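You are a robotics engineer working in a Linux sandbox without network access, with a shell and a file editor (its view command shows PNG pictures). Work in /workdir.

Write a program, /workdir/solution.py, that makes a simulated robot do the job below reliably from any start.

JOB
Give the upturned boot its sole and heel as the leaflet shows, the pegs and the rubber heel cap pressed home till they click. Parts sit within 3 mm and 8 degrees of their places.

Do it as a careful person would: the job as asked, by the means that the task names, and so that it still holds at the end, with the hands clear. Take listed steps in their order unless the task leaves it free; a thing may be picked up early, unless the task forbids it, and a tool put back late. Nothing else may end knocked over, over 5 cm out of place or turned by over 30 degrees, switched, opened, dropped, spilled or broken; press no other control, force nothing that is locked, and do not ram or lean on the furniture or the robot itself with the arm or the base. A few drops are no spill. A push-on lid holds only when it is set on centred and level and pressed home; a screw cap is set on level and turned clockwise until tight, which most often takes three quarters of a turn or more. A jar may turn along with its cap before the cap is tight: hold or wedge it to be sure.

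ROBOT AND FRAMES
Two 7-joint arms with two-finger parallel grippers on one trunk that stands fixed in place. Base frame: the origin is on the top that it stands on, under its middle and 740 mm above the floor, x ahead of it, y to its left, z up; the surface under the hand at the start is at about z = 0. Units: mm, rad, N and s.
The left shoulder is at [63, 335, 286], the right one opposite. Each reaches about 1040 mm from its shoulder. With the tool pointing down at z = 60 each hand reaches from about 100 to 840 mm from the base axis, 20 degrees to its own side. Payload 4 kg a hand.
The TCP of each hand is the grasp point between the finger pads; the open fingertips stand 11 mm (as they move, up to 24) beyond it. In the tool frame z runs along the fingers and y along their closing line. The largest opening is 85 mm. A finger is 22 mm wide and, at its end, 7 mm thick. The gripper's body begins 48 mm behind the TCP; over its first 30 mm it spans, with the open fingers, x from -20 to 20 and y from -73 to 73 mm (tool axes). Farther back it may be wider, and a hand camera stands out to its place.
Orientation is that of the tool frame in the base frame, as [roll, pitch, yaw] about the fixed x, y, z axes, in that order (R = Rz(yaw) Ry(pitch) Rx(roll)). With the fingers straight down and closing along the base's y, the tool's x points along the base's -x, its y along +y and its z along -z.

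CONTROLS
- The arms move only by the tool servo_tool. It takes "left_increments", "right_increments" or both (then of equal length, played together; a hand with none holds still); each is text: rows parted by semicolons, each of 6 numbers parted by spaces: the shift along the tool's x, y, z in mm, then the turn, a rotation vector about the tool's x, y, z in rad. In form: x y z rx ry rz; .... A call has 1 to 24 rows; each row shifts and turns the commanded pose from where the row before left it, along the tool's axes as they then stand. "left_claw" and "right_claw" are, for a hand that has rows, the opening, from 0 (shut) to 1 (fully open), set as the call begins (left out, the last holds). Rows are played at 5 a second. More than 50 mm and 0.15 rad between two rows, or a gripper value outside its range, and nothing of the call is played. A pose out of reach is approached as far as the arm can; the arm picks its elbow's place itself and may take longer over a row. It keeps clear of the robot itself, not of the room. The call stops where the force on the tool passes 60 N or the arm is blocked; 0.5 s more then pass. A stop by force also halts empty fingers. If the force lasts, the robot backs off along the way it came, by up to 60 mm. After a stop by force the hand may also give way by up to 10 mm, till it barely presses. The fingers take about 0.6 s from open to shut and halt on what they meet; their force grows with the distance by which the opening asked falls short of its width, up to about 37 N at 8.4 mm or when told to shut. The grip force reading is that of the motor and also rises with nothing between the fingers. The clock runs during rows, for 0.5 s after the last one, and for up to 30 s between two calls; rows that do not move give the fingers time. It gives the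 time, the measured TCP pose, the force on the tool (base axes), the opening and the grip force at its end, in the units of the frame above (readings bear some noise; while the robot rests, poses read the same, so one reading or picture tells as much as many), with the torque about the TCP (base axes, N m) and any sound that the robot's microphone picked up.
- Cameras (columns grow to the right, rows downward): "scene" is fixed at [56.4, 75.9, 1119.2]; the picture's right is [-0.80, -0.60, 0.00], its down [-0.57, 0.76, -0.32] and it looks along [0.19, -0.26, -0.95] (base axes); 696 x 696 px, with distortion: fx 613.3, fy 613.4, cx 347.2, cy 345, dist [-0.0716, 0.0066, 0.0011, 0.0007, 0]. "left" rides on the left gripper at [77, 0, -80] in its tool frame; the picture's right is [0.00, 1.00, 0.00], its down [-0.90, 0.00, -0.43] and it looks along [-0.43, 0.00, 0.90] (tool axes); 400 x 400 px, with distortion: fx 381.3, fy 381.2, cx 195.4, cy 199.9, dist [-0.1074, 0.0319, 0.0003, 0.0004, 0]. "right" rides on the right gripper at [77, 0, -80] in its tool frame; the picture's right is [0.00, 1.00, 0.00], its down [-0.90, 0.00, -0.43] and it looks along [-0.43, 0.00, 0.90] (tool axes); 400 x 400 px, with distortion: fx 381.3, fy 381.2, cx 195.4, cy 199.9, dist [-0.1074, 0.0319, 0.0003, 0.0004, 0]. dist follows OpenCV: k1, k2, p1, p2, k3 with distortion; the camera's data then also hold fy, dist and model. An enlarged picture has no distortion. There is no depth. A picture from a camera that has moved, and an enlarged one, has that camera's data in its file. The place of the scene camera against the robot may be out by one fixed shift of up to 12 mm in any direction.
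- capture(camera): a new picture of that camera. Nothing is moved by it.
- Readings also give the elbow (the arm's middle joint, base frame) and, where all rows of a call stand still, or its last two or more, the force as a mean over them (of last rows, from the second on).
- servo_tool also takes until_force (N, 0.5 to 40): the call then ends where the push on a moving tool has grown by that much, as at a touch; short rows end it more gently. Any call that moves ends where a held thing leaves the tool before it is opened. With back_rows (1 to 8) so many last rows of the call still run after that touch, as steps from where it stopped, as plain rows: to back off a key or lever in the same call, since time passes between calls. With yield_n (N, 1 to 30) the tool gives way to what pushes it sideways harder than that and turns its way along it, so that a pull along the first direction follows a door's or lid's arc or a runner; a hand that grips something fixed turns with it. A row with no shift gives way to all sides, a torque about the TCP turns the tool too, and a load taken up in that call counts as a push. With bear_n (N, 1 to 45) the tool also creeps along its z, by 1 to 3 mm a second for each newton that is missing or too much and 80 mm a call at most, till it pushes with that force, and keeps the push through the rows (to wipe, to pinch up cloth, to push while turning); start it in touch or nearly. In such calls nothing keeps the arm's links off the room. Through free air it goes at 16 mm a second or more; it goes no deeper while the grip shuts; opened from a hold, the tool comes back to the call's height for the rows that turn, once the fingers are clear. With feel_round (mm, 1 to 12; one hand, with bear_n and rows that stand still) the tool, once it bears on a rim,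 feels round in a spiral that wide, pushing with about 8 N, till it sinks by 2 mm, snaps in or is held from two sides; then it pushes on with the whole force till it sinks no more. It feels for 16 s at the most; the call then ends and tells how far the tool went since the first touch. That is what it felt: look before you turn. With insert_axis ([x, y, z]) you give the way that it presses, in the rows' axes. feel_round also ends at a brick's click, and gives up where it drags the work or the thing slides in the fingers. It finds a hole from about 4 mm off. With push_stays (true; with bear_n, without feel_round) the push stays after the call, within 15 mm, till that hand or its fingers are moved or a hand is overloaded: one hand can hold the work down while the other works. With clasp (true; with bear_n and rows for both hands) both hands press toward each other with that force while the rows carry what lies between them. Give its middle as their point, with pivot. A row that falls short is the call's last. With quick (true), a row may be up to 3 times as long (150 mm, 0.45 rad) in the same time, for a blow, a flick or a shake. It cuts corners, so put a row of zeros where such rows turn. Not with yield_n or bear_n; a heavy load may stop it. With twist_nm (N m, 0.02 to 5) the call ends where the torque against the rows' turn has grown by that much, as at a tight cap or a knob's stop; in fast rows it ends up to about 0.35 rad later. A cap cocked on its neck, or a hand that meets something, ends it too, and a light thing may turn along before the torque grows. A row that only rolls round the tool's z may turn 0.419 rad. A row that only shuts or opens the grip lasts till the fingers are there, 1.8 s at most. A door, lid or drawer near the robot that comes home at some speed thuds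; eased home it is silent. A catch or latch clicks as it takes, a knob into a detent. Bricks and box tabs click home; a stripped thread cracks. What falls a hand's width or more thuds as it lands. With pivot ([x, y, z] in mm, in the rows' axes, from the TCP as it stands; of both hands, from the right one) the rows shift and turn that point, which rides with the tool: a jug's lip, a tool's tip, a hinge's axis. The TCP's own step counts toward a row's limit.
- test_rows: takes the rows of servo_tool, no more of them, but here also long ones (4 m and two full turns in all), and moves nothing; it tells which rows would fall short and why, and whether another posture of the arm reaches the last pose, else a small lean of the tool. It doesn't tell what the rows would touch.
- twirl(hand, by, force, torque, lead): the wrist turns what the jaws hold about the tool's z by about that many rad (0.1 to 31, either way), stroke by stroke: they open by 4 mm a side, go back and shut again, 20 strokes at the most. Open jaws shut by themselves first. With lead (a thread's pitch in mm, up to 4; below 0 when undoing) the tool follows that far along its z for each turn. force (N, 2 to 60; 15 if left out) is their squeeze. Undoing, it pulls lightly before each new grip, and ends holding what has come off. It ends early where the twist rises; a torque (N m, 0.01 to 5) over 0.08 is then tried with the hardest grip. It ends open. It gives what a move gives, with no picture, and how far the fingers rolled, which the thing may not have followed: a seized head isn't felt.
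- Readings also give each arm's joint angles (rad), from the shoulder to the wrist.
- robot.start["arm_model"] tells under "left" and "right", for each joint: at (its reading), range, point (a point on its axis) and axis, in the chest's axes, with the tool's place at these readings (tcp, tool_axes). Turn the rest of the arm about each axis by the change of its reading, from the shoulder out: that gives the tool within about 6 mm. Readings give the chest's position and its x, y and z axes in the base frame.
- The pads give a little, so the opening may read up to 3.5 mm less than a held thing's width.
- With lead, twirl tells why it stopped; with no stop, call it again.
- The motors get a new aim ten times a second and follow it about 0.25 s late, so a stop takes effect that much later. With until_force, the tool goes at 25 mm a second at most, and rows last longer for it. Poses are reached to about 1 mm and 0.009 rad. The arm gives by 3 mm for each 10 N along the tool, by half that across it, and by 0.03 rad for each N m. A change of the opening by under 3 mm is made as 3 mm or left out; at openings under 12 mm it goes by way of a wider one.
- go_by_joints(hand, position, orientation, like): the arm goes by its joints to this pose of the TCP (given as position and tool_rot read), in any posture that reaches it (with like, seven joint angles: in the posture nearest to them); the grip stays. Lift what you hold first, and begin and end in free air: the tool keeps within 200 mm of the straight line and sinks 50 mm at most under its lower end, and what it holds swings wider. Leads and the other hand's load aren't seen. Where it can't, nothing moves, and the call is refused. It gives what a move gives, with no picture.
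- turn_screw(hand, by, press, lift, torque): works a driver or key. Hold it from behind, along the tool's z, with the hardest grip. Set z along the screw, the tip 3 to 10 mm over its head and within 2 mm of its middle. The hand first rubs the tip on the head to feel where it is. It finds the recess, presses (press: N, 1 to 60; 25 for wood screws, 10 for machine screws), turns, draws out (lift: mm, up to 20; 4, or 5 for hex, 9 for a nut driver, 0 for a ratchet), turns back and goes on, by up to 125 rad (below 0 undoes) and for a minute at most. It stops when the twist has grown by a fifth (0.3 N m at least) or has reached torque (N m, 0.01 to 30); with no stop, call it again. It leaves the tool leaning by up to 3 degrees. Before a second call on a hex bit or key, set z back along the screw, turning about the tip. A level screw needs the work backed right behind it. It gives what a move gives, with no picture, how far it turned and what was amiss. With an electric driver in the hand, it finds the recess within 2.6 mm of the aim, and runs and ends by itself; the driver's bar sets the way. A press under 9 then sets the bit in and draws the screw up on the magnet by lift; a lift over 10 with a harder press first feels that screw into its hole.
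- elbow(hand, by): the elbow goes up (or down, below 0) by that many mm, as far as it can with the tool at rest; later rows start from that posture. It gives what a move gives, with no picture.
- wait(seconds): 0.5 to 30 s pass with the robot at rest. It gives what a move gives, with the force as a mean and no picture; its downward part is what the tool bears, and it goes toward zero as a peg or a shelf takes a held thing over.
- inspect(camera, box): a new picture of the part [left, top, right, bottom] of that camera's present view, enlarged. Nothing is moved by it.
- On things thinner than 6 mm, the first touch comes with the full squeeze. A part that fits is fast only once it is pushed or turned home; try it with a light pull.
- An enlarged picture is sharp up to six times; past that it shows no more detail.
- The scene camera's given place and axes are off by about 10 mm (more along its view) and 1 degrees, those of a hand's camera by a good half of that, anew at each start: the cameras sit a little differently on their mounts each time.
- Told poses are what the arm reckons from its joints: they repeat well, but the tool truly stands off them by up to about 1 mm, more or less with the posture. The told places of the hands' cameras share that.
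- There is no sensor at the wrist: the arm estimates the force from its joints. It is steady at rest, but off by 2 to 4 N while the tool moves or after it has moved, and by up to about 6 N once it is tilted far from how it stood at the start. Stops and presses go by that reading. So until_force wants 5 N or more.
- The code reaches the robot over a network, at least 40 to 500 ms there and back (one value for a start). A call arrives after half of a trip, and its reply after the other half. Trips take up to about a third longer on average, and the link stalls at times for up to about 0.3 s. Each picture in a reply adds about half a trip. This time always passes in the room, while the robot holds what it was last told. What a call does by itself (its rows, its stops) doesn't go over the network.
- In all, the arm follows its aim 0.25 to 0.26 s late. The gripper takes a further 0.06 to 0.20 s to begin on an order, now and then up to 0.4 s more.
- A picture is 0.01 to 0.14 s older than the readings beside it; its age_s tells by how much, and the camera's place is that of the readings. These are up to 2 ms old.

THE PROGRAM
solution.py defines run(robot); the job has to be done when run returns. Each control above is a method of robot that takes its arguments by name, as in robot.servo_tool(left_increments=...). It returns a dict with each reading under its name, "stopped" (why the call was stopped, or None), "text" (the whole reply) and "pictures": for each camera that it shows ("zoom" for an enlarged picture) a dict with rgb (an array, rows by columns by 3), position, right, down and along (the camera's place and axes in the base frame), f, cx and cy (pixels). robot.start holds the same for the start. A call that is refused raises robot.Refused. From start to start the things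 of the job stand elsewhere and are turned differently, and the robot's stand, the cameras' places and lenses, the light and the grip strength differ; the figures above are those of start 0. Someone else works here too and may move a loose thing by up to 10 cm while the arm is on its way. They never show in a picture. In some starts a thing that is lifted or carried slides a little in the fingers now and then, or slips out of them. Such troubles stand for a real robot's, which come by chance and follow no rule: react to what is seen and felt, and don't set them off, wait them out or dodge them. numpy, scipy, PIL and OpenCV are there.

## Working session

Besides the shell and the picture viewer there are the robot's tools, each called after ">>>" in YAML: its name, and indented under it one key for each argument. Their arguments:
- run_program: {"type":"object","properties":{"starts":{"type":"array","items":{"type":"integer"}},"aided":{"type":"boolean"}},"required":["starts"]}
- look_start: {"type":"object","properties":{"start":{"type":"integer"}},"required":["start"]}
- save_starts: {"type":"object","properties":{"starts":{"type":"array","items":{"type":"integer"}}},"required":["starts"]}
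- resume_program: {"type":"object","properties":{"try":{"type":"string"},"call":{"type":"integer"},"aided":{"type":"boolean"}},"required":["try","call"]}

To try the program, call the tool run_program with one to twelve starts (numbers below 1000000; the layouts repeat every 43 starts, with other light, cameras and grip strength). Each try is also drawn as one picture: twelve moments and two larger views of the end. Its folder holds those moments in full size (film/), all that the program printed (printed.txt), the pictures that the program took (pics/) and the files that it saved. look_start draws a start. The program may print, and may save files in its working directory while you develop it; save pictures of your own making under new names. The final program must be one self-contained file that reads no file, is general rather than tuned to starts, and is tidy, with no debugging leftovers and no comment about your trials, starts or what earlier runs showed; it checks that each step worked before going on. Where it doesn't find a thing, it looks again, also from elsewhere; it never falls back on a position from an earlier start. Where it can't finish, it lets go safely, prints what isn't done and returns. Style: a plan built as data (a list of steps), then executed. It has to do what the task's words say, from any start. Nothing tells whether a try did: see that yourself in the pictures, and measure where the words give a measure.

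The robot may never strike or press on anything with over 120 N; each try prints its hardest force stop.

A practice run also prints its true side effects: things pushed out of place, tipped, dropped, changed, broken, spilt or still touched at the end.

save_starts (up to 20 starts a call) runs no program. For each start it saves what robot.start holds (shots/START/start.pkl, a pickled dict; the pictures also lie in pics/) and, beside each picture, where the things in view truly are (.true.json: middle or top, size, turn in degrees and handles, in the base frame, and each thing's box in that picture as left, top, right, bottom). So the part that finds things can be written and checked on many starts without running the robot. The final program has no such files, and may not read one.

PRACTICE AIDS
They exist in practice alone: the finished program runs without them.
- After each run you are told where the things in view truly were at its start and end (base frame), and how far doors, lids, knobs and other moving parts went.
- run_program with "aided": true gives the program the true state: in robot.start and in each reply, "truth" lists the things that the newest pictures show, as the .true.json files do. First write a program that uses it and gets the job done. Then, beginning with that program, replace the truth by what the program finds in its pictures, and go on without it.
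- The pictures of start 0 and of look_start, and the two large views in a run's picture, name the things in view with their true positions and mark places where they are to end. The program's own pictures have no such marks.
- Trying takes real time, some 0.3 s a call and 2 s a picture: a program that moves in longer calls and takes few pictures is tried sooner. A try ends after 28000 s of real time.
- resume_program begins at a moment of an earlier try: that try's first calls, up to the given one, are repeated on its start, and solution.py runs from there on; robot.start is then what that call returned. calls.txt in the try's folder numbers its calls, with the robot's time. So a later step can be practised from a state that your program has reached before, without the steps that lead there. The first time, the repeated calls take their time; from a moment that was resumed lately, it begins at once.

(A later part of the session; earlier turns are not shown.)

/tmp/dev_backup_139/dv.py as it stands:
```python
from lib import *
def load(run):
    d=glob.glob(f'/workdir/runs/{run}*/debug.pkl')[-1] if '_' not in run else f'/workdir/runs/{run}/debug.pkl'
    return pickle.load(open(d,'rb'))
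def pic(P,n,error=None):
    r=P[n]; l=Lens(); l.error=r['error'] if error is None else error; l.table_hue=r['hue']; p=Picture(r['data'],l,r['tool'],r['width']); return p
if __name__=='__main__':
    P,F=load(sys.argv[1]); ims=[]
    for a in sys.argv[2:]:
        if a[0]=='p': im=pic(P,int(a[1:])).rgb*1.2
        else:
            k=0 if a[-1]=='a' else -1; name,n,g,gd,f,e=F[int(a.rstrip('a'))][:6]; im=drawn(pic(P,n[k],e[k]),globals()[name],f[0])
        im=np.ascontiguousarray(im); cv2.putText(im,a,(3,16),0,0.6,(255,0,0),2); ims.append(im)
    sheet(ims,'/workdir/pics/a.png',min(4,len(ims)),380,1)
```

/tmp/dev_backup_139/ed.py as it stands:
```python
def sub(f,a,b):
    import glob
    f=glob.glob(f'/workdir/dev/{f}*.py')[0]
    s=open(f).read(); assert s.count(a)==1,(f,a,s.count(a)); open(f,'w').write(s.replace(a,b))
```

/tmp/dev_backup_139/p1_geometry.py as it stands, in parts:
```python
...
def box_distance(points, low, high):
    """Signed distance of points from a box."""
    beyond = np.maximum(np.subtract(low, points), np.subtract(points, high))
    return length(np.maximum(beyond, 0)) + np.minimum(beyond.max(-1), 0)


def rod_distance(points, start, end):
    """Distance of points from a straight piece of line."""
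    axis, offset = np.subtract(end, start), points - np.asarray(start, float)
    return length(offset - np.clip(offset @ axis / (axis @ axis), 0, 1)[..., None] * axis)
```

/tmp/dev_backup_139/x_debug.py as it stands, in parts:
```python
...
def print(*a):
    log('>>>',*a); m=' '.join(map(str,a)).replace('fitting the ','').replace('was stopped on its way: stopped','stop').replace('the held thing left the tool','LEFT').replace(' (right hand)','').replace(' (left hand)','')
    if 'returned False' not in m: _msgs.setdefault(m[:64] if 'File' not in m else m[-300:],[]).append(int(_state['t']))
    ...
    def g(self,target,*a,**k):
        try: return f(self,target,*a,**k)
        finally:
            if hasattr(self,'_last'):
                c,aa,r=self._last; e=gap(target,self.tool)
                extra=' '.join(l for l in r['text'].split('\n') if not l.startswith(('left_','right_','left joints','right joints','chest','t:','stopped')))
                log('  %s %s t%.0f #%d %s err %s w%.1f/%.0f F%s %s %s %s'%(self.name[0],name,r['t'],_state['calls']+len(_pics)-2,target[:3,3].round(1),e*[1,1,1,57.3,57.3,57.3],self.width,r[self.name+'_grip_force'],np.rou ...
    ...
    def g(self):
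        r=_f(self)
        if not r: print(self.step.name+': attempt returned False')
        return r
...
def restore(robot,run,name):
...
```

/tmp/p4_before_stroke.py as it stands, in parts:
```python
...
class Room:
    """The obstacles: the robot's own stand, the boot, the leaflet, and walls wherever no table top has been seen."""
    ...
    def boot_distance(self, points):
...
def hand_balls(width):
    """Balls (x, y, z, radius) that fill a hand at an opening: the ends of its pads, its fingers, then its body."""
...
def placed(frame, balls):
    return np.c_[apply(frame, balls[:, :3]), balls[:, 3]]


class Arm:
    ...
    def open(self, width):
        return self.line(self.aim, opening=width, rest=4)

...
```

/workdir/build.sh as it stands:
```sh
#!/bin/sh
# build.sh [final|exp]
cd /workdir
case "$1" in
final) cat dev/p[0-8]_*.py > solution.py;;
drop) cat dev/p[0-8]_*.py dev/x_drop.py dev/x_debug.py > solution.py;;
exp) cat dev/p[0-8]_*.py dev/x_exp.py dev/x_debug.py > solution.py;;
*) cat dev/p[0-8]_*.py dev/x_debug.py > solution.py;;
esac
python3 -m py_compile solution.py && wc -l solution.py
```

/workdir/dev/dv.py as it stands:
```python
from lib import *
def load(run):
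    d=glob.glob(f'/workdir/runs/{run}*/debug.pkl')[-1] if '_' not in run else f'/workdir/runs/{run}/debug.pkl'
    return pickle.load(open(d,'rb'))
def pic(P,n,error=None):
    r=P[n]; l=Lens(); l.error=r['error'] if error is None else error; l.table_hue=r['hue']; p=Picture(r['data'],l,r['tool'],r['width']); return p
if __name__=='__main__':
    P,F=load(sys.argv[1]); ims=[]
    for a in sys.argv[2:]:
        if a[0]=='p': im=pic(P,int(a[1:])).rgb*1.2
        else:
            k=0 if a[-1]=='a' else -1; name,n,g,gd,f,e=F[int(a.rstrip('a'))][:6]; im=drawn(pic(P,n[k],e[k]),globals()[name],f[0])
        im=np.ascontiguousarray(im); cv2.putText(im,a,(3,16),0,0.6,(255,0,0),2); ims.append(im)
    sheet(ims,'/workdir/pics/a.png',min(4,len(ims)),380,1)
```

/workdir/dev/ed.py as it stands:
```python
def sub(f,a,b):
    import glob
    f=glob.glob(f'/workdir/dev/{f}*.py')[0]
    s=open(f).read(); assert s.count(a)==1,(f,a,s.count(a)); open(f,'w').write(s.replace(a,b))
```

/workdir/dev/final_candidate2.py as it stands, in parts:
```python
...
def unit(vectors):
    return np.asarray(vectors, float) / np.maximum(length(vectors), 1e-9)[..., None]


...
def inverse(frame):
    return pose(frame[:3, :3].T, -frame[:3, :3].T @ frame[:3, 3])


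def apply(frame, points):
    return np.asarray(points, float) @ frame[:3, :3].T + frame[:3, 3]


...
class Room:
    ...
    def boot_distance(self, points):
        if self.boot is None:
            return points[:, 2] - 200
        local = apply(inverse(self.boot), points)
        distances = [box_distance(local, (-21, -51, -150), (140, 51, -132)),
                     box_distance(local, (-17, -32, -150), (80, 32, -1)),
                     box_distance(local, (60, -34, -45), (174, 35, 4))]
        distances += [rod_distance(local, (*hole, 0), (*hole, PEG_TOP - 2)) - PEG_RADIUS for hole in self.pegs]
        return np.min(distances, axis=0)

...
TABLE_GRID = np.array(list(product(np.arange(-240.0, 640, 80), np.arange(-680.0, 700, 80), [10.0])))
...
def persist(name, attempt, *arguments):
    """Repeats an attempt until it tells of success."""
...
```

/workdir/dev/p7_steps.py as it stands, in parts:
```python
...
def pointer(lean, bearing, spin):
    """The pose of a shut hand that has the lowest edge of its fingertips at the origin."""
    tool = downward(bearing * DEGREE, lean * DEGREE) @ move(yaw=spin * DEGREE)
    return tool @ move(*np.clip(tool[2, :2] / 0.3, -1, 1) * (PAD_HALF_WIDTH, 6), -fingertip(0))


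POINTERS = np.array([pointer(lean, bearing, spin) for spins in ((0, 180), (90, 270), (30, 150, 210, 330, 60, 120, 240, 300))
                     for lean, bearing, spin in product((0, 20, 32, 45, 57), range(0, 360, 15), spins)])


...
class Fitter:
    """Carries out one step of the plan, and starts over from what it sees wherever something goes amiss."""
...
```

```bash
cd /workdir; cat dev/x_debug.py; cat dev/x_drop.py; cat dev/p8_run.py; ls runs 2>/dev/null | tail -3; ls | head -30
```

```text
# ---- development harness
import warnings as _w; _w.simplefilter('ignore')
import pickle as _pk, time as _time, traceback as _tb, builtins as _bi
np.set_printoptions(linewidth=200, suppress=True, precision=2)
_log=open('log.txt','w'); _state={'t':0,'calls':0}; _sum=[]
def log(*a): _bi.print(*a,file=_log); _log.flush()
_msgs={}
def print(*a):
    log('>>>',*a); m=' '.join(map(str,a)).replace('fitting the ','').replace('was stopped on its way: stopped','stop').replace('the held thing left the tool','LEFT').replace(' (right hand)','').replace(' (left hand)','')
    if 'returned False' not in m: _msgs.setdefault(m[:64] if 'File' not in m else m[-300:],[]).append(int(_state['t']))
def show(T): return '(%.2f %.2f %.2f | %.2f %.2f %.2f)'%(*T[:3,3],*np.degrees(Rotation.from_matrix(T[:3,:3]).as_euler('xyz')))
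_NAME={id(v):k for k,v in list(globals().items()) if isinstance(v,(Plate,Peg))}
_pics=[]; _fits=[]; _rooms=[]
_pinit=Picture.__init__
def _init(self,data,lens,tool=None,width=None,*a,**k):
    _pinit(self,data,lens,tool,width,*a,**k); self.n=len(_pics)
    _pics.append(dict(data=data,tool=tool,width=width,error=lens.error.copy(),hue=lens.table_hue.copy()))
Picture.__init__=_init
_fit=fit
def fit(shape,picture,guess,guess_doubt,*a,**k):
    f=_fit(shape,picture,guess,guess_doubt,*a,**k)
    _fits.append((_NAME.get(id(shape)),[p.n for p in picture],guess,guess_doubt,tuple(f),[p.lens.error.copy() for p in picture],a[0] if a else 4))
    g=gap(guess@move(*shape.middle),f.pose@move(*shape.middle))
    log('   fit%d %s p%s %s sup %.2f moved %s'%(len(_fits)-1,_NAME.get(id(shape)),[p.n for p in picture],show(f.pose),f.support,g*[1,1,1,57.3,57.3,57.3]))
    return f
_call=Arm.call
def _c(self,control,**a):
    try: r=_call(self,control,**a)
    except Refusal as e:
        print('refused'); log('  REFUSED',e,show(self.tool),self.angles,{k:np.round(v,2) for k,v in a.items() if k in ('position','orientation','like')}); raise
    self._last=(control,a,r); _state['t']=r['t']; _state['calls']+=1; return r
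Arm.call=_c
def _wrap(name):
    f=getattr(Arm,name)
    def g(self,target,*a,**k):
        try: return f(self,target,*a,**k)
        finally:
            if hasattr(self,'_last'):
                c,aa,r=self._last; e=gap(target,self.tool)
                extra=' '.join(l for l in r['text'].split('\n') if not l.startswith(('left_','right_','left joints','right joints','chest','t:','stopped')))
                log('  %s %s t%.0f #%d %s err %s w%.1f/%.0f F%s %s %s %s'%(self.name[0],name,r['t'],_state['calls']+len(_pics)-2,target[:3,3].round(1),e*[1,1,1,57.3,57.3,57.3],self.width,r[self.name+'_grip_force'],np.round(r[self.name+'_ft_force']),{a:(round(float(b),1) if np.isscalar(b) else '') for a,b in k.items() if a!='rest'} or '',(r['stopped'] or '')[:150],extra))
    setattr(Arm,name,g)
_wrap('line'); _wrap('reach')
_route=Arm.route
def _ro(self,target):
    t=_time.time(); r=_route(self,target)
    if r is None or len(r)>3 or _time.time()-t>2: log('   route',self.name,r and len(r),'cpu %.1f'%(_time.time()-t))
    if r is None: _pk.dump((dict(vars(self.room)),{a.name:(a.aim,a.angles,a.width,a.load) for a in (self,self.other)},self.name,target),open('noroute%d.pkl'%min(len(_rooms),3),'wb')); _rooms.append(0)
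    return r
Arm.route=_ro
def _dumpstate(b,name):
    st=dict(call=_state['calls']+len(_pics)-2+_state.get('offset',0),room=dict(vars(b.room)),boots=b.boots,active=b.active.name,unseen=b.unseen,
        overviews=[(_pics[p.n]['data'],'left' if p.lens is b.left.lens else 'right',p.tool,p.width,p.clear.astype(np.float16)) for p in b.overviews],
        arms={n:dict(aim=a.aim,barred=a.barred,lens=dict(vars(a.lens))) for n,a in b.arms.items()})
    _states[name]=st; return st['call']
_states={}
_finit=Fitter.__init__
def _fi(self,bench,step):
    log('STEP',step.name,'call',_dumpstate(bench,step.name)); _finit(self,bench,step)
Fitter.__init__=_fi
def _fa(_f):
    def g(self):
        r=_f(self)
        if not r: print(self.step.name+': attempt returned False')
        return r
    return g
PLAN=[s._replace(work=_fa(s.work)) for s in PLAN]
_fin=Fitter.feel_in
def _fe(self,seat):
    p=_fin(self,seat); d=(p-seat)[:2,3]; log('  depth %.1f'%(seat[2,3]+self.step.entry-(self.arm.tool@self.held)[2,3]))
    if length(d)>0: print(self.step.name+': probe %s'%d.round(1))
    return p
Fitter.feel_in=_fe
_cg=Fitter.choose_grip
def _cgw(self):
    t=_time.time(); out=_cg(self); out and log('  grip',out[0].name,show(out[1].tool),'pitch',out[1].pitch,'cost %.1f'%out[1].cost,'side',self.found.side,'cpu %.1f'%(_time.time()-t)); return out
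Fitter.choose_grip=_cgw
for _n in ('set_down','press','drag_out','topple'):
    def _w(self,_f=getattr(Fitter,_n),_n=_n):
        print(self.step.name+': '+_n); return _f(self)
    setattr(Fitter,_n,_w)
_se=Fitter.settle
def _sew(self):
    r=_se(self)
    if self.step.rim: print(self.step.name+': settle %s'%r)
    return r
Fitter.settle=_sew
class _Proxy:
    def __init__(s,robot,start): s._r=robot; s.start=start
    def __getattr__(s,k): return getattr(s._r,k)
def restore(robot,run,name):
    states,start=_pk.load(open(f'/workdir/runs/{run}/states.pkl','rb')); st=states[name]
    b=Bench(_Proxy(robot,start)); vars(b.room).update(st['room']); b.boots=st['boots']; b.active=b.arms[st['active']]; b.unseen=st['unseen']
    for n,a in b.arms.items():
        if n+'_position' in robot.start: a.read(robot.start)
        a.aim=st['arms'][n]['aim']; a.barred=st['arms'][n]['barred']; vars(a.lens).update(st['arms'][n]['lens'])
    for data,n,tool,width,clear in st['overviews']:
        p=Picture(data,b.arms[n].lens,tool,width); p.clear=np.float32(clear); b.overviews.append(p)
    for a in b.arms.values(): a.call('wait',seconds=0.5)
    _state['start']=start
    return b,PLAN[[s.name for s in PLAN].index(name):]
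def auto(robot,*runs):
    best=[]
    for run in runs:
        states,start=_pk.load(open(f'/workdir/runs/{run}/states.pkl','rb'))
        for name,st in states.items():
            best.append((sum(length(np.array(robot.start[n+'_position'])-st['arms'][n]['aim'][:3,3]) for n in ('left','right') if n+'_position' in robot.start),run,name))
    d,run,name=min(best); _bi.print(run,name,round(d,1))
    return restore(robot,run,name)
ATTEMPTS=globals().get("TRIES",12)
def _tr(f):
    def g(*a):
        try: return f(*a)
        except (ValueError,IndexError,cv2.error): print('EXC '+_tb.format_exc()[-500:]); raise
    return g
_persist=persist
def persist(name,attempt,*a): return _persist(name,_tr(attempt),*a)
_run=globals().get('experiment',run)
def run(robot):
    t=_time.time()
    try: _run(robot)
    except Exception: print(_tb.format_exc()[-700:])
    _pk.dump((_pics,_fits),open('debug.pkl','wb')); _pk.dump((_states,_state.get('start',dict(robot.start))),open('states.pkl','wb')); _bi.print(' | '.join('%s @%d%s'%(m,ts[0],'x%d'%len(ts) if len(ts)>1 else '') for m,ts in _msgs.items()))


# ---- forced drops (practice only)
_DROP=dict(p=1,names='peg',flip='',only='peg')
_truth={}
class _Spy:
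    def __init__(s,r): s._r=r
    def __getattr__(s,k):
        v=getattr(s._r,k)
        if k not in ('capture','inspect'): return v
        def f(**a):
            r=v(**a); t=r.get('truth')
            if t is not None:
                _truth['now']=t['things'] if isinstance(t,dict) and 'things' in t else t
                for th in _truth['now']:
                    if 'centre' in th and th['name']!='beech peg' and th['centre'][1]>-600:
                        old=_truth.setdefault('was',{}).get(th['name']); new=np.array(th['centre']); _truth['was'][th['name']]=new
                        if old is not None and length(old-new)>1.9 and th['name']!=_truth.get('step'): print('MOVED',th['name'],(new-old).round())
            return r
        return f
def _true(step):
    key='peg' if step.shape is PEG else step.name
    try: return ' '.join('%s y%d t%d'%(t['centre'],t['yaw'],t['tilt']) for t in _truth.get('now',[]) if key in t['name'] and 'block' not in t['name'])
    except Exception as e: return str(_truth.get('now'))[:200]
_bring=Fitter.bring
def _br(self):
    arm=self.arm; rng=_truth['rng']
    if not hasattr(self,'_dropped'):
        self._dropped=True
        if rng.random()<_DROP['p'] and __import__('re').search(_DROP['names'],self.step.name):
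            def travel(target):
                del arm.travel
                route=arm.route(target)
                if route is None: return arm.travel(target)
                stops=[arm.angles]+[s.angles for s in route]; u=rng.uniform(0.1,0.85)*len(route); k=int(u)
                for s in route[:k]: arm.travel(s.tool)
                tool=arm.linkage.forward(stops[k]+(u-k)*(stops[k+1]-stops[k]))[0]
                t2=raised(tool,15)@move(0,0,0,*rng.normal(0,0.25,2))
                arm.travel(t2 if arm.posture(t2,8) is not None and arm.route(t2) else tool)
                arm.open(max(arm.width,self.grip.width)+14); arm.open(max(self.grip.width-self.grip.squeeze,0))
                log('  FORCED DROP at',show(arm.tool)); raise Trouble('drop')
            arm.travel=travel
    try: return _bring(self)
    finally: vars(arm).pop('travel',None)
Fitter.bring=_br
_cg0=Fitter.choose_grip
def _cg1(self):
    log('  TRUTH',_true(self.step),'| found',apply(self.found.pose,self.found.shape.middle).round(0),'side',self.found.side); return _cg0(self)
Fitter.choose_grip=_cg1
def experiment(robot):
    _truth['rng']=np.random.default_rng(int(abs(robot.start['pictures']['left']['rgb'].astype(int).sum()))+_DROP.get('seed',0))
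    bench=Bench(_Spy(robot)); prepare(bench); bad=[]
    for step in [s for s in PLAN if __import__('re').search(_DROP.get('only',''),s.name)]:
        fitter,undone=execute(bench,[step])
        if undone:
            bad.append(step.name); log('FAILED',step.name)
            try:
                fitter.recover()
                if fitter.held is not None: fitter.set_down()
            except Trouble: pass
            if step.shape is PEG: bench.room.pegs.append(step.seat[:2,3])
    _bi.print('FAILED:',bad)
_locate=locate
def locate(bench,shape,places,mistakes):
    f=_locate(bench,shape,places,mistakes)
    if _truth.get('flip') is shape:
        _truth['flip']=None; log('  PRETEND OVER'); return f._replace(side=-1)
    return f
_fi0=Fitter.__init__
def _fi1(self,bench,step):
    _fi0(self,bench,step); _truth.get('was',{}).pop(_truth.get('step'),None); _truth['step']=step.name
    if _DROP.get('flip') and __import__('re').search(_DROP['flip'],step.name) and step.work is not Fitter.square_up and 'align' not in step.name: _truth['flip']=step.shape
Fitter.__init__=_fi1
_sd=Fitter.set_down
def _sd1(self):
    self.tumbled=True; return _sd(self)
Fitter.set_down=_sd1
ATTEMPTS = 16
NONSENSE = (ValueError, IndexError, cv2.error)      # what the reckoning raises on a picture that shows nothing of use


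def persist(name, attempt, *arguments):
    """Repeats an attempt until it tells of success."""
    for _ in range(ATTEMPTS):
        try:
            if attempt(*arguments):
                return
        except Trouble as trouble:
            print(f"{name}: {trouble}")
        except NONSENSE as error:
            print(f"{name}: what was seen made no sense ({error})")
    raise Trouble(f"{name} did not succeed")


def prepare(bench):
    persist("the survey of the table", bench.survey)
    for arm in (bench.left, bench.right):
        try:
            persist(f"truing the {arm.name} camera", bench.true_camera, arm)
        except Trouble:
            del bench.arms[arm.name]
            bench.active = arm.other
    if not bench.arms:
        raise Trouble("neither camera could be trued on the boot")
    bench.redraw()


def execute(bench, plan):
    """Carries out the steps in their order. Gives the fitter that was at work last, and the steps that are not done."""
    for number, step in enumerate(plan):
        fitter = Fitter(bench, step)
        try:
            persist(step.name, step.work, fitter)
        except Trouble:
            return fitter, plan[number:]
        if step.shape is PEG:
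            bench.room.pegs.append(step.seat[:2, 3])
    return fitter, []


def run(robot):
    bench, undone = Bench(robot), PLAN
    try:
        prepare(bench)
        fitter, undone = execute(bench, PLAN)
        fitter.recover()
        if fitter.held is not None:
            fitter.set_down()
        bench.active.line(raised(bench.active.aim, 60), until_force=10)
    except (Trouble, *NONSENSE) as trouble:
        print(f"Stopped: {trouble}.")
    print(f"Not done: {', '.join(step.name for step in undone)}." if undone else "The sole and the heel are fitted.")
143_start523
143_start549
144_start318
__pycache__
build.sh
dev
log.txt
pics
runs
shots
solution.py
start0
tmp_montage.py
```

```bash
cd /workdir/dev; cat > /tmp/e1.py <<'EOF'
from ed import *
sub('p7','''POINTERS = np.array([pointer(lean, bearing, spin) for spins in ((0, 180), (90, 270), (30, 150, 210, 330, 60, 120, 240, 300))
                     for lean, bearing, spin in product((0, 20, 32, 45, 57), range(0, 360, 15), spins)])
''','''SPINS = ((0, 180), (90, 270), (30, 150, 210, 330, 60, 120, 240, 300))       # about the fingers, the handiest first
POINTERS = np.array([pointer(*angles) for spins in SPINS
                     for angles in product((0, 20, 32, 45, 57), range(0, 360, 15), spins)])
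''')
sub('p4','''        distances = [box_distance(local, (-21, -51, -150), (140, 51, -132)),
                     box_distance(local, (-17, -32, -150), (80, 32, -1)),
                     box_distance(local, (60, -34, -45), (174, 35, 4))]
''','''        leg, foot = box_distance(local, (12, 0, -150), (50, 0, 0)), rod_distance(local, (60, 0, -24), (143, 2, -9))
        distances = [box_distance(local, (-21, -51, -150), (140, 51, -132)),
                     np.maximum(np.minimum(leg, foot) - 30, local[:, 2] + 1),
                     box_distance(local, (-17, -32, -12), (80, 32, -1)),
                     box_distance(local, (60, -34, -12), (174, 35, 4))]
''')
EOF
PYTHONPATH=.:$PYTHONPATH python3 /tmp/e1.py; cd ..; awk 'length>120 {print FILENAME": "FNR}' dev/p[0-8]_*.py; grep -n "islice" dev/p1_geometry.py; grep -n "STEP\|>>>" runs/143_start318/log.txt | head -20; sed -n 80,100p runs/143_start318/calls.txt
```

```text
7:from itertools import chain, cycle, islice, product
45:STEP peg 1 call 56
59:>>> peg 1: the right arm was stopped on its way: stopped (right hand): the held thing left the tool; the commanded pose is now the measured one
60:>>> peg 1: press
91:>>> peg 1: drag_out
92:>>> peg 1: no hand could take it where it lay
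93:>>> peg 1: press
114:>>> peg 1: drag_out
115:>>> peg 1: no hand could take it where it lay
116:>>> peg 1: press
136:>>> peg 1: drag_out
137:>>> peg 1: no hand could take it where it lay
138:>>> peg 1: press
158:>>> peg 1: drag_out
159:>>> peg 1: no hand could take it where it lay
160:>>> peg 1: press
180:>>> peg 1: drag_out
181:>>> peg 1: no hand could take it where it lay
182:>>> peg 1: press
202:>>> peg 1: drag_out
203:>>> peg 1: no hand could take it where it lay
80 188.3 s go_by_joints
81 198.6 s go_by_joints
82 198.8 s capture
83 199.2 s inspect
84 201.0 s go_by_joints
85 202.7 s go_by_joints
86 204.3 s go_by_joints
87 207.1 s go_by_joints
88 209.3 s go_by_joints
89 210.7 s go_by_joints
90 210.8 s inspect
91 222.2 s go_by_joints
92 225.2 s go_by_joints
93 226.3 s go_by_joints
94 229.8 s go_by_joints
95 229.9 s inspect
96 233.7 s go_by_joints
97 233.8 s inspect
98 236.4 s go_by_joints
99 244.1 s go_by_joints
100 245.7 s go_by_joints
```

```bash
cd /workdir; sed -n 55,95p runs/143_start318/log.txt | cut -c1-220; sed -n 60,80p runs/143_start318/calls.txt; cat > dev/x_exp.py <<'EOF'


def experiment(robot):
    b,plan=restore(robot,RUN,'peg 1')
    b.room.shoulders=np.array(b.room.shoulders)
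    for a in b.arms.values(): a.aim=a.tool
    b.unseen=TABLE_GRID
    fitter=Fitter(b,plan[0]); fitter.tumbled=True; fitter.places=[np.array(PLACE,float)]
    try: persist(plan[0].name,plan[0].work,fitter)
    except Trouble as t: print('FAILED',t)
RUN='143_start318'
PLACE=(0,0,0)
TRIES=12
EOF
```

```text
  r line t164 #67 [ 239.7 -117.3   41.7] err [ 0.24 -0.33  0.21  0.04 -0.07 -0.07] w6.0/27 F[-1. -2.  1.] {'opening': 0.0}  
  r line t166 #68 [ 239.7 -117.3   86.7] err [-0.08  0.16 -0.09 -0.08 -0.07 -0.07] w6.0/27 F[-1. -1. -2.]   
   fit23 PEG p[27] (239.20 -117.68 48.87 | 0.48 -0.14 92.46) sup 1.00 moved [ 0.18  0.22  0.25  0.18 -0.13 -0.01]
  r reach t171 #71 [305.3 103.7 200.7] err [-67.96  27.47  -4.48   0.32  -0.49  19.11] w0.0/23 F[ 0. -1. -1.]  stopped (right hand): the held thing left the tool; the commanded pose is now the measured one heard: thud
>>> peg 1: the right arm was stopped on its way: stopped (right hand): the held thing left the tool; the commanded pose is now the measured one
>>> peg 1: press
  r reach t174 #73 [301.6  92.6 203. ] err [-0.45 -0.13  0.23  0.09  0.09 -0.  ] w0.0/24 F[-0. -2. -0.]   
  r line t176 #74 [301.6  92.6 203. ] err [ 0.02 -0.1   0.05  0.09  0.2  -0.  ] w85.2/0 F[-0. -3. -2.] {'opening': 85.0}  
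  r reach t180 #76 [312.8  95.  203.2] err [ 0.04 -0.27 -0.04  0.24  0.09  0.18] w85.2/0 F[1. 1. 1.]   
   fit24 PEG p[28, 29] (305.34 103.17 139.45 | 3.37 -3.05 -90.31) sup 0.16 moved [-0.62 -1.17 -0.11  3.36 -3.05 -0.01]
   fit25 PEG p[28, 29] (307.37 102.78 140.34 | 23.34 -0.11 -90.25) sup 0.04 moved [ 0.65 -0.83  0.28  6.34 -0.11  0.  ]
   fit26 PEG p[28, 29] (306.68 102.45 139.81 | 14.16 -13.31 -92.59) sup 0.16 moved [-0.98  0.64 -0.08 -0.91 -5.06  0.  ]
   fit27 PEG p[28, 29] (305.31 102.52 139.43 | 7.06 -11.00 -90.81) sup 0.12 moved [ 1.18 -0.24 -0.19 -1.51  3.7   0.01]
   fit28 PEG p[28, 29] (305.25 102.56 139.78 | -2.28 -14.34 -90.26) sup 0.25 moved [ 0.79  0.45  0.11 -2.29  2.66  0.  ]
   fit29 PEG p[28, 29] (304.21 102.64 139.33 | -13.94 -13.26 -89.37) sup 0.27 moved [ 0.33  0.85 -0.5  -5.32  1.44  0.01]
   fit30 PEG p[28, 29] (304.83 102.14 140.03 | -15.12 -12.36 -88.04) sup 0.16 moved [-0.33  0.11  0.24 -0.09 -4.09 -0.  ]
   fit31 PEG p[28, 29] (305.86 102.62 140.46 | -14.55 -4.40 -88.96) sup 0.25 moved [-0.53  0.28  1.09  2.5  -4.58  0.01]
   fit32 PEG p[28, 29] (303.94 103.61 140.22 | -16.89 10.58 -91.94) sup 0.20 moved [ 0.95 -0.27  0.39 -1.95  2.26 -0.  ]
   fit33 PEG p[28, 29] (305.54 104.52 139.55 | -9.04 14.95 -91.37) sup 0.14 moved [-0.1   0.63 -0.07 -0.34  0.29  0.  ]
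   fit34 PEG p[28, 29] (306.25 104.42 139.77 | 4.22 17.01 -90.21) sup 0.12 moved [-0.02 -0.52  0.07  4.22  0.01 -0.  ]
   fit35 PEG p[28, 29] (305.02 104.43 139.61 | 2.40 16.70 -88.88) sup 0.08 moved [ 0.48  0.94 -0.05 -6.34  2.05  0.01]
   fit36 PEG p[28, 29] (305.92 103.81 139.91 | 11.43 6.40 -89.58) sup 0.04 moved [-0.53  0.67  0.33 -3.34 -2.06  0.  ]
   fit37 PEG p[28, 29] (305.81 103.36 134.79 | 2.34 -2.23 -90.26) sup 0.22 moved [-0.56 -0.39 -0.05  2.34 -2.23 -0.01]
  r reach t184 #78 [314.   31.9 253.2] err [ 0.28  0.28 -0.48  0.13 -0.12 -0.29] w85.2/0 F[-0.  1. -2.]   
   fit38 PEG p[30] (242.77 95.77 147.39 | -179.59 88.16 -54.51) sup 0.56 moved [ 0.97  0.35 -3.83  0.92  1.84  0.  ]
  r reach t188 #80 [ 460.  -330.2  400. ] err [-0.49  0.4  -0.09  0.07 -0.15 -0.23] w85.2/0 F[-0.  3. -1.]   
   route left None cpu 3.8
  l reach t82 #80 [268.3 -53.7  80.5] err [ 519.86 -165.77  307.83  -14.51  -53.61   27.6 ] w85.2/0 F[2. 0. 0.]   
  l reach t199 #81 [318.2  31.2 228.8] err [ 0.58  0.18 -0.12 -0.25 -0.18 -0.2 ] w85.2/0 F[3. 0. 0.]   
   fit39 PEG p[31] (283.10 13.31 -14.32 | -179.67 89.62 -78.23) sup 0.93 moved [17.44 -0.14  1.05  0.56  0.38 -0.  ]
   fit40 PEG p[32] (283.30 11.50 7.27 | -178.91 89.71 -77.85) sup 0.99 moved [-21.61   0.05  -1.96   0.38  -0.09  -0.  ]
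   route left 6 cpu 0.5
  l reach t211 #89 [248.   34.   96.3] err [-0.37 -0.24  0.45 -0.23 -0.11  0.1 ] w85.2/0 F[-1.  2.  0.]   
   fit41 PEG p[32, 33] (283.37 11.30 3.94 | -0.25 88.32 100.88) sup 0.66 moved [ 2.75 -0.01 -0.2  -0.07 -1.97 -0.  ]
   fit42 PEG p[32, 33] (283.31 11.69 4.12 | -0.59 89.56 100.50) sup 0.56 moved [-5.06  0.22 -0.   -0.03 -0.73  0.  ]
   fit43 PEG p[32, 33] (283.68 11.34 12.62 | -0.82 89.66 100.33) sup 0.97 moved [ 2.46 -0.57 -0.05 -0.09 -0.63  0.  ]
>>> peg 1: drag_out
>>> peg 1: no hand could take it where it lay
>>> peg 1: press
  l reach t226 #93 [-30.  173.9 310. ] err [ 0.19 -0.24 -0.23 -0.22  0.04 -0.08] w85.2/0 F[2. 1. 2.]   
  r reach t230 #94 [305.4  92.3 203.1] err [-0.09 -0.23  0.26  0.01 -0.2  -0.1 ] w85.2/0 F[ 0. -1. -1.]   
60 142.2 s inspect
61 145.0 s servo_tool
62 156.4 s go_by_joints
63 158.5 s go_by_joints
64 158.6 s inspect
65 160.3 s servo_tool
66 162.5 s servo_tool
67 164.3 s servo_tool
68 166.1 s servo_tool
69 166.2 s inspect
70 168.6 s go_by_joints
71 171.0 s go_by_joints
72 172.6 s wait
73 174.5 s go_by_joints
74 176.5 s servo_tool
75 176.6 s inspect
76 180.3 s go_by_joints
77 180.4 s inspect
78 184.5 s go_by_joints
79 184.6 s capture
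80 188.3 s go_by_joints
```

```bash
cd /workdir; sed -i 's/^PLACE=.*/PLACE=(283.5,11.3,12)/' dev/x_exp.py; ./build.sh exp
```

```text
2245 solution.py
```

>>> resume_program:
  try: "143_start318"
  call: 81

```text
start 318: the program ran to its end; ended at 372 s after 73 calls; force stops 0; side effects: none; picture: runs/145_start318/film.png
truly, at the start (base frame, mm): leather midsole middle [174.0, 90.0, 5.0], turned -56.0 degrees; rubber outsole middle [292.0, 308.0, 12.0], turned 52.0 degrees; brown heel lift middle [465.0, -338.0, 19.0], turned -93.0 degrees; cream heel lift middle [473.0, -169.0, 19.0], turned -93.0 degrees; red heel lift middle [469.0, -254.0, 19.0], turned -93.0 degrees; steel shank middle [373.0, -165.0, 19.0], turned -93.0 degrees; cork filler middle [369.0, -250.0, 19.0], turned -93.0 degrees; beech peg middle [240.0, -117.0, 21.0], turned -87.0 degrees; beech peg middle [242.0, -157.0, 21.0], turned -87.0 degrees; beech peg middle [244.0, -197.0, 21.0], turned -87.0 degrees; rubber heel cap middle [365.0, -335.0, 21.0], turned -93.0 degrees; leaflet middle [641.0, 67.0, 133.0], turned -90.0 degrees; heel board middle [414.0, -252.0, 9.0], turned -93.0 degrees
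truly, at the end (base frame, mm): leather midsole middle [174.0, 90.0, 5.0], turned -56.0 degrees; rubber outsole middle [292.0, 308.0, 12.0], turned 52.0 degrees; cream heel lift middle [473.0, -169.0, 19.0], turned -93.0 degrees; steel shank middle [373.0, -165.0, 19.0], turned -93.0 degrees; cork filler middle [369.0, -250.0, 19.0], turned -93.0 degrees; beech peg middle [275.0, 31.0, 13.0], turned -169.0 degrees; beech peg middle [305.0, 104.0, 152.0], turned -60.0 degrees; beech peg middle [244.0, -197.0, 21.0], turned -87.0 degrees; sole board middle [411.0, 305.0, 14.0], turned -85.0 degrees; peg block middle [242.0, -157.0, 8.0], turned -87.0 degrees; leaflet middle [641.0, 67.0, 133.0], turned -90.0 degrees; heel board middle [414.0, -252.0, 9.0], turned -93.0 degrees
peg 1: drag_out @215x2 | peg 1: no hand could take it where it lay @259 | peg 1: the left arm has no free way @284
```

```bash
cd /workdir; grep -v "fit[0-9]* PEG" runs/145_start318/log.txt | cut -c1-230 | head -70
```

```text
STEP peg 1 call 5
  l reach t209 #6 [233.9 376.4 310. ] err [-0.15 -0.47  0.02 -0.04 -0.02 -0.01] w85.2/0 F[ 4. -1. -0.]   
  r reach t215 #8 [241.8  17.6 105.6] err [ 0.65 -0.64  0.05  0.02 -0.11 -0.03] w85.2/0 F[-1.  1. -0.]   
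>>> peg 1: drag_out
   route right 4 cpu 0.6
  r reach t232 #14 [ -30.  -174.3  310. ] err [ 0.12 -0.3   0.29 -0.09 -0.19  0.02] w85.2/0 F[-0. -0.  1.]   
  l line t234 #15 [233.9 376.4 310. ] err [-0.08 -0.35  0.01 -0.04 -0.02 -0.01] w0.0/24 F[ 4. -1. -0.] {'opening': 0.0}  
   route left 6 cpu 0.8
  l reach t248 #21 [256.6  -4.5  74.9] err [ 0.04 -0.08  0.76  0.22  0.01 -0.02] w0.0/24 F[2. 1. 1.]   
  l line t250 #22 [272.6  23.1  43.1] err [-0.26  2.53 -0.95  1.05  0.26  0.26] w0.0/23 F[-5. -4. -0.] {'until_force': 15.0}  
  l line t251 #23 [272.6  23.1  43.1] err [-0.01  3.44 -0.88  0.03 -0.01  0.13] w0.0/23 F[-9. -6. -5.] {'until_force': 15.0}  
  l line t252 #24 [272.6  23.1  23.1] err [ -6.74  -9.25 -13.67   0.39   0.1   -0.1 ] w0.0/23 F[0. 0. 1.] {'until_force': 8.0} stopped in row 3 (left hand): the force on the tool changed by as much as was asked; the commanded pose
  l line t254 #25 [272.6  23.1  36.8] err [-0.36  0.78 -2.19  0.2   0.1  -0.17] w0.0/23 F[1. 1. 4.]   
  l line t256 #26 [233.6  45.6  36.8] err [-0.07  2.06 -1.75  0.1   0.14 -0.13] w0.0/23 F[ 0.  0. -0.] {'until_force': 15.0}  
  l line t257 #27 [233.6  45.6  48.8] err [ 0.09  2.27 -1.3   0.1   0.1  -0.1 ] w0.0/23 F[ 0. -0. -1.] {'until_force': 15.0}  
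  l line t260 #28 [217.7  18.   80.6] err [-0.34  2.01 -1.68  0.1   0.14 -0.13] w0.0/24 F[ 1.  0. -0.] {'until_force': 15.0}  
>>> peg 1: no hand could take it where it lay
  l line t262 #29 [217.7  18.  115.6] err [-0.42  2.07 -1.42  0.1   0.14 -0.13] w0.0/23 F[1. 2. 0.] {'until_force': 15.0}  
  l reach t267 #31 [216.3  65.7 118.1] err [-0.35 -0.19  0.47  0.1   0.23 -0.19] w0.0/23 F[1. 0. 0.]   
  l line t269 #32 [216.3  65.7 118.1] err [-0.11 -0.18  0.45 -0.04  0.17  0.18] w85.2/0 F[ 1. -0.  1.] {'opening': 85.0}  
  l reach t280 #36 [245.4  22.7 100.4] err [ 0.17  0.66 -0.06  0.19  0.12 -0.03] w85.2/0 F[0. 0. 1.]   
>>> peg 1: drag_out
  l line t284 #38 [245.4  22.7 100.4] err [ 0.26 -0.03 -0.09  0.17  0.12 -0.09] w0.0/23 F[ 0. -0.  1.] {'opening': 0.0}  
   route left None cpu 1.6
  l reach t284 #38 [273.6  22.2  49.2] err [  38.03   -1.62  -44.6    48.18  -16.05 -112.66] w0.0/23 F[ 0. -0.  1.]   
   route left None cpu 1.4
  l reach t284 #38 [273.6  22.2  49.2] err [  38.03   -1.62  -44.6    48.18  -16.05 -112.66] w0.0/23 F[ 0. -0.  1.]   
   route left None cpu 1.7
  l reach t284 #38 [273.6  22.2  49.2] err [  38.03   -1.62  -44.6    48.18  -16.05 -112.66] w0.0/23 F[ 0. -0.  1.]   
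   route left None cpu 1.3
  l reach t284 #38 [273.6  22.2  49.2] err [  38.03   -1.62  -44.6    48.18  -16.05 -112.66] w0.0/23 F[ 0. -0.  1.]   
   route left None cpu 1.4
  l reach t284 #38 [273.6  22.2  49.2] err [  38.03   -1.62  -44.6    48.18  -16.05 -112.66] w0.0/23 F[ 0. -0.  1.]   
>>> peg 1: the left arm has no free way
  l reach t302 #40 [244.4  30.2 120.5] err [ 0.17 -0.12  0.01 -0.09 -0.    0.  ] w0.0/24 F[1. 2. 2.]   
  l line t304 #41 [244.4  30.2 120.5] err [ 0.21  0.09  0.13 -0.09 -0.    0.  ] w85.2/0 F[0. 1. 1.] {'opening': 85.0}  
  l reach t309 #43 [ 220.  -143.1  181.5] err [-0.56 -0.18 -0.27  0.12  0.11 -0.09] w85.2/0 F[ 2.  2. -0.]   
  l reach t312 #46 [ 236.5 -151.1   81.7] err [-0.23  0.05  1.01 -0.06  0.09  0.19] w85.2/0 F[1. 0. 1.]   
  l reach t316 #48 [ 244.4 -149.    81. ] err [ 0.34 -0.14  0.13 -0.13  0.03 -0.21] w85.2/0 F[ 2. -1.  1.]   
  grip right (0.00 0.00 38.60 | 180.00 0.00 -60.00) pitch 0 cost 0.0 side 1 cpu 0.5
   route left 8 cpu 0.7
  l reach t338 #57 [-30.  173.9 310. ] err [ 0.28  0.34  0.47  0.05 -0.08 -0.31] w85.2/0 F[ 1. -0.  1.]   
  r line t340 #58 [ -30.  -174.3  310. ] err [ 0.08 -0.3  -0.01 -0.09 -0.14  0.02] w14.8/0 F[-0. -0.  1.] {'opening': 15.0}  
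  r reach t349 #61 [ 241.5 -156.5   87.2] err [-0.34  0.45 -0.15 -0.04 -0.13 -0.08] w14.8/0 F[ 0. -0.  1.]   
  r line t351 #63 [ 241.9 -156.7   66.2] err [-0.68 -0.08  0.08  0.07  0.15 -0.19] w14.8/0 F[-1.  0.  2.] {'until_force': 15.0}  
  r line t353 #64 [ 241.9 -156.7   42.2] err [-0.22 -0.28  0.08  0.07  0.15 -0.19] w14.8/0 F[-0. -0. -1.] {'until_force': 8.0}  
  r line t355 #65 [ 241.9 -156.7   42.2] err [-0.22 -0.28 -0.02  0.07  0.15 -0.19] w6.0/27 F[-0. -0. -0.] {'opening': 0.0}  
  r line t357 #66 [ 241.9 -156.7   87.2] err [ 0.34 -0.03 -0.32  0.07  0.15 -0.07] w6.0/27 F[-1.  0. -1.]   
  r reach t362 #69 [305.4 104.3 201.5] err [ 0.59 -0.25  0.43  0.03 -0.31 -0.14] w6.0/27 F[-1. -2.  1.]   
  r line t364 #71 [305.3 104.7 184.4] err [-0.22  0.38  0.16  0.11 -0.37  0.1 ] w6.0/27 F[-0. -0.  2.] {'until_force': 10.0}  
  r line t366 #72 [305.3 104.7 174.4] err [-0.28  0.47 -3.84 -0.01 -0.25  0.1 ] w6.0/27 F[-3. -2.  7.] {'until_force': 8.0}  
  depth 3.1
  r line t367 #73 [303.8 102.1 164.4] err [ 2.03  0.3  -7.33 -0.01  0.55  0.1 ] w6.0/27 F[-1. -1. 10.] {'quick': 1.0}  heard: snap
  r line t369 #74 [305.3 104.7 171.7] err [-0.63  0.27 -0.1  -0.01 -0.08  0.1 ] w6.0/27 F[-0. -1.  1.]   
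  r line t371 #75 [305.3 104.7 171.7] err [ 0.28 -0.36 -0.   -0.01 -0.08  0.1 ] w14.8/0 F[-1.  0. -2.] {'opening': 15.0}  
  r line t372 #76 [305.3 104.7 216.7] err [ 0.17  0.05 -0.5  -0.01  0.04  0.1 ] w14.8/0 F[ 1. -1. -3.]   
```

View /workdir/runs/145_start318/film.png

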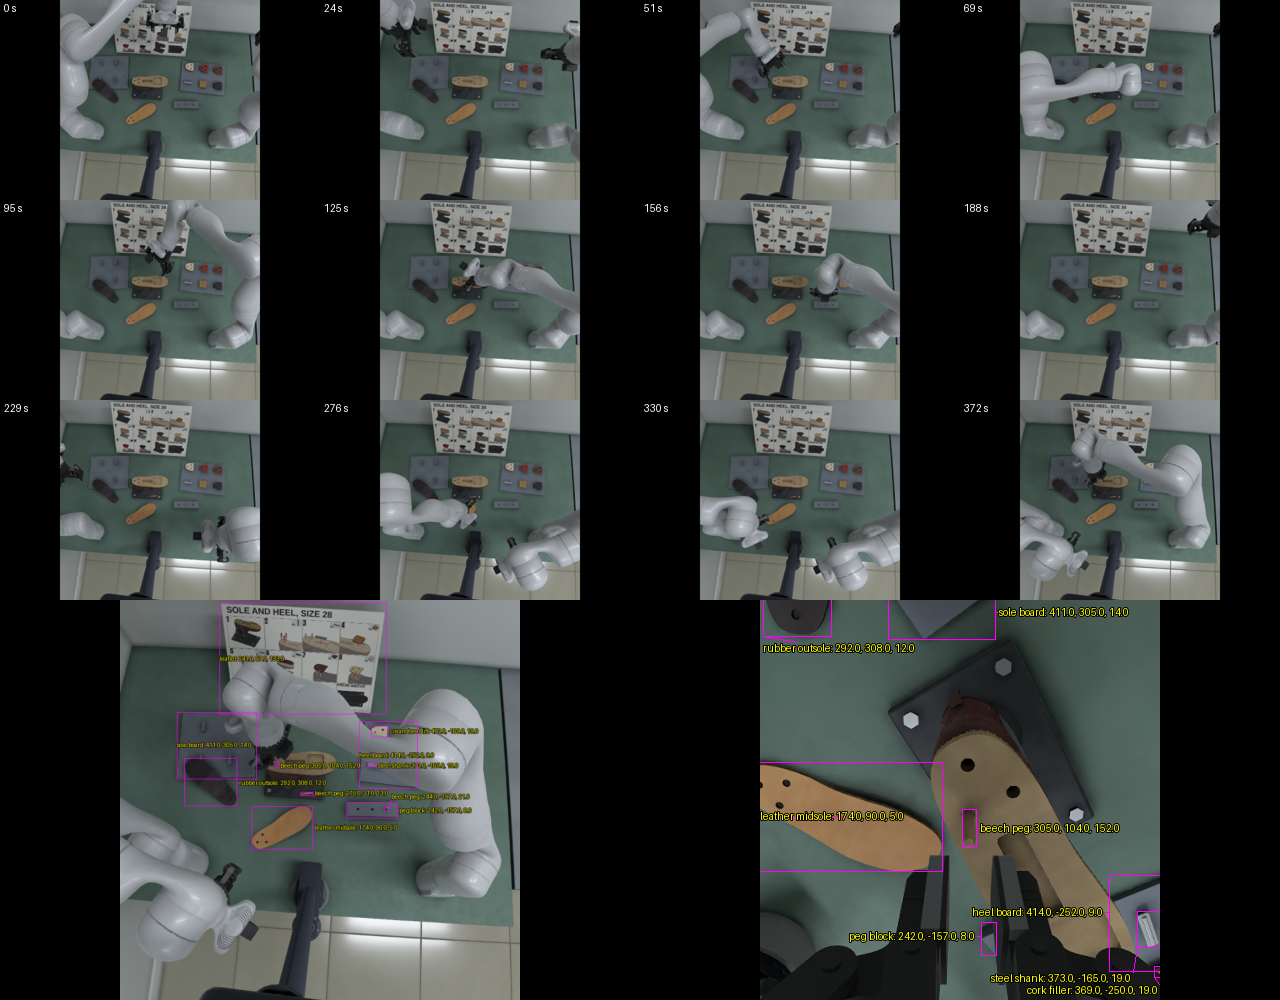

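```bash
cd /workdir/dev; cat off.py | head -40; cat > /tmp/g1.py <<'EOF'
from dv import *
import pickle
states,start=pickle.load(open('/workdir/runs/143_start318/states.pkl','rb')); st=states['peg 1']
room=Room(st['room']['shoulders']); vars(room).update(st['room'])
print(room.boot.round(2))
tcp=np.array([272.6,23.1,43.1])
axis=unit(np.array([272.6,23.1,43.1])-[256.6,-4.5,74.9])
print(axis)
for T in POINTERS:
    if T[:3,2]@axis>0.999:
        T=T.copy(); T[:3,3]=tcp
        b=placed(T,hand_balls(0)); g=room.boot_distance(b[:,:3])-b[:,3]; o=np.argsort(g)[:3]
        print(T[:3,0].round(2),T[:3,1].round(2),[(hand_balls(0)[i].round().tolist(),g[i].round(1),apply(inverse(room.boot),b[i,:3]).round().tolist()) for i in o])
EOF
PYTHONPATH=.:$PYTHONPATH python3 /tmp/g1.py; grep -n "^2[0-9] " ../runs/145_start318/calls.txt | head -3
```

```text
from dv import *
class Fake:
    class Refused(Exception): pass
    def __init__(s,start): s.start=start
def bench_at(run,name):
    states,start=pickle.load(open(f'/workdir/runs/{run}/states.pkl','rb')); st=states[name]
    b=Bench(Fake(start)); vars(b.room).update(st['room']); b.boots=st['boots']; b.active=b.arms[st['active']]; b.unseen=st['unseen']
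    for n,a in b.arms.items():
        a.aim=a.tool=st['arms'][n]['aim']; vars(a.lens).update(st['arms'][n]['lens']); s=a.linkage.solve(a.aim); a.angles=a.angles if s is None else s
    return b
def put(a,tool,width=None):
    a.aim=a.tool=tool; a.angles=a.linkage.solve(tool); a.width=width or a.width
[[ -0.     1.     0.   317.58]
 [ -1.    -0.     0.   125.42]
 [  0.     0.     1.   142.81]
 [  0.     0.     0.     1.  ]]
[ 0.36  0.61 -0.71]
[0.35 0.61 0.71] [ 0.87 -0.5   0.  ] [([83.0, 0.0, -95.0, 24.0], np.float64(2.7), [110.0, -49.0, 26.0]), ([0.0, 0.0, -112.0, 42.0], np.float64(8.7), [171.0, -84.0, -21.0]), ([-7.0, 4.0, 20.0, 4.0], np.float64(8.9), [96.0, -36.0, -119.0])]
[-0.35 -0.61 -0.71] [-0.87  0.5  -0.  ] [([-42.0, 0.0, -97.0, 27.0], np.float64(2.9), [136.0, -64.0, -1.0]), ([0.0, 0.0, -112.0, 42.0], np.float64(8.7), [171.0, -84.0, -21.0]), ([7.0, -4.0, 20.0, 4.0], np.float64(8.9), [96.0, -36.0, -119.0])]
[ 0.87 -0.5   0.  ] [-0.35 -0.61 -0.71] [([52.0, 0.0, -110.0, 20.0], np.float64(4.3), [196.0, -38.0, -22.0]), ([0.0, 0.0, -112.0, 42.0], np.float64(8.7), [171.0, -84.0, -21.0]), ([0.0, -32.0, -62.0, 21.0], np.float64(8.9), [121.0, -55.0, -33.0])]
[-0.87  0.5  -0.  ] [0.35 0.61 0.71] [([-42.0, 0.0, -97.0, 27.0], np.float64(-4.4), [183.0, -42.0, -31.0]), ([0.0, 0.0, -112.0, 42.0], np.float64(8.7), [171.0, -84.0, -21.0]), ([0.0, 32.0, -62.0, 21.0], np.float64(8.9), [121.0, -55.0, -33.0])]
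[0.74 0.28 0.61] [ 0.57 -0.74 -0.35] [([83.0, 0.0, -95.0, 24.0], np.float64(-9.7), [137.0, -17.0, 18.0]), ([52.0, 0.0, -110.0, 20.0], np.float64(-7.6), [155.0, -45.0, 10.0]), ([-7.0, 4.0, 20.0, 4.0], np.float64(8.2), [95.0, -40.0, -120.0])]
[ 0.13 -0.78 -0.61] [-0.93  0.13 -0.35] [([0.0, -32.0, -62.0, 21.0], np.float64(1.3), [144.0, -37.0, -45.0]), ([7.0, 4.0, 20.0, 4.0], np.float64(8.2), [95.0, -40.0, -120.0]), ([0.0, 0.0, -112.0, 42.0], np.float64(8.7), [171.0, -84.0, -21.0])]
[-0.74 -0.28 -0.61] [-0.57  0.74  0.35] [([-42.0, 0.0, -97.0, 27.0], np.float64(-13.3), [150.0, -48.0, -5.0]), ([7.0, -4.0, 20.0, 4.0], np.float64(8.2), [95.0, -40.0, -120.0]), ([0.0, 0.0, -112.0, 42.0], np.float64(8.7), [171.0, -84.0, -21.0])]
[-0.13  0.78  0.61] [ 0.93 -0.13  0.35] [([0.0, 32.0, -62.0, 21.0], np.float64(1.3), [144.0, -37.0, -45.0]), ([-7.0, -4.0, 20.0, 4.0], np.float64(8.2), [95.0, -40.0, -120.0]), ([0.0, 0.0, -112.0, 42.0], np.float64(8.7), [171.0, -84.0, -21.0])]
[ 0.93 -0.13  0.35] [ 0.13 -0.78 -0.61] [([83.0, 0.0, -95.0, 24.0], np.float64(-27.0), [171.0, -1.0, -3.0]), ([52.0, 0.0, -110.0, 20.0], np.float64(-17.4), [176.0, -35.0, -4.0]), ([0.0, 0.0, -112.0, 42.0], np.float64(8.7), [171.0, -84.0, -21.0])]
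[ 0.57 -0.74 -0.35] [-0.74 -0.28 -0.61] [([0.0, -32.0, -62.0, 21.0], np.float64(-0.2), [131.0, -43.0, -36.0]), ([0.0, 0.0, -112.0, 42.0], np.float64(8.7), [171.0, -84.0, -21.0]), ([7.0, 4.0, 20.0, 4.0], np.float64(8.9), [96.0, -36.0, -119.0])]
[-0.93  0.13 -0.35] [-0.13  0.78  0.61] [([-42.0, 0.0, -97.0, 27.0], np.float64(-19.8), [167.0, -40.0, -16.0]), ([0.0, 0.0, -112.0, 42.0], np.float64(8.7), [171.0, -84.0, -21.0]), ([7.0, -4.0, 20.0, 4.0], np.float64(8.9), [92.0, -43.0, -119.0])]
[-0.57  0.74  0.35] [0.74 0.28 0.61] [([0.0, 32.0, -62.0, 21.0], np.float64(-0.2), [131.0, -43.0, -36.0]), ([0.0, 0.0, -112.0, 42.0], np.float64(8.7), [171.0, -84.0, -21.0]), ([-7.0, -4.0, 20.0, 4.0], np.float64(8.9), [96.0, -36.0, -119.0])]
20:20 57.1 s go_by_joints
21:21 57.3 s capture
22:22 63.1 s go_by_joints
```

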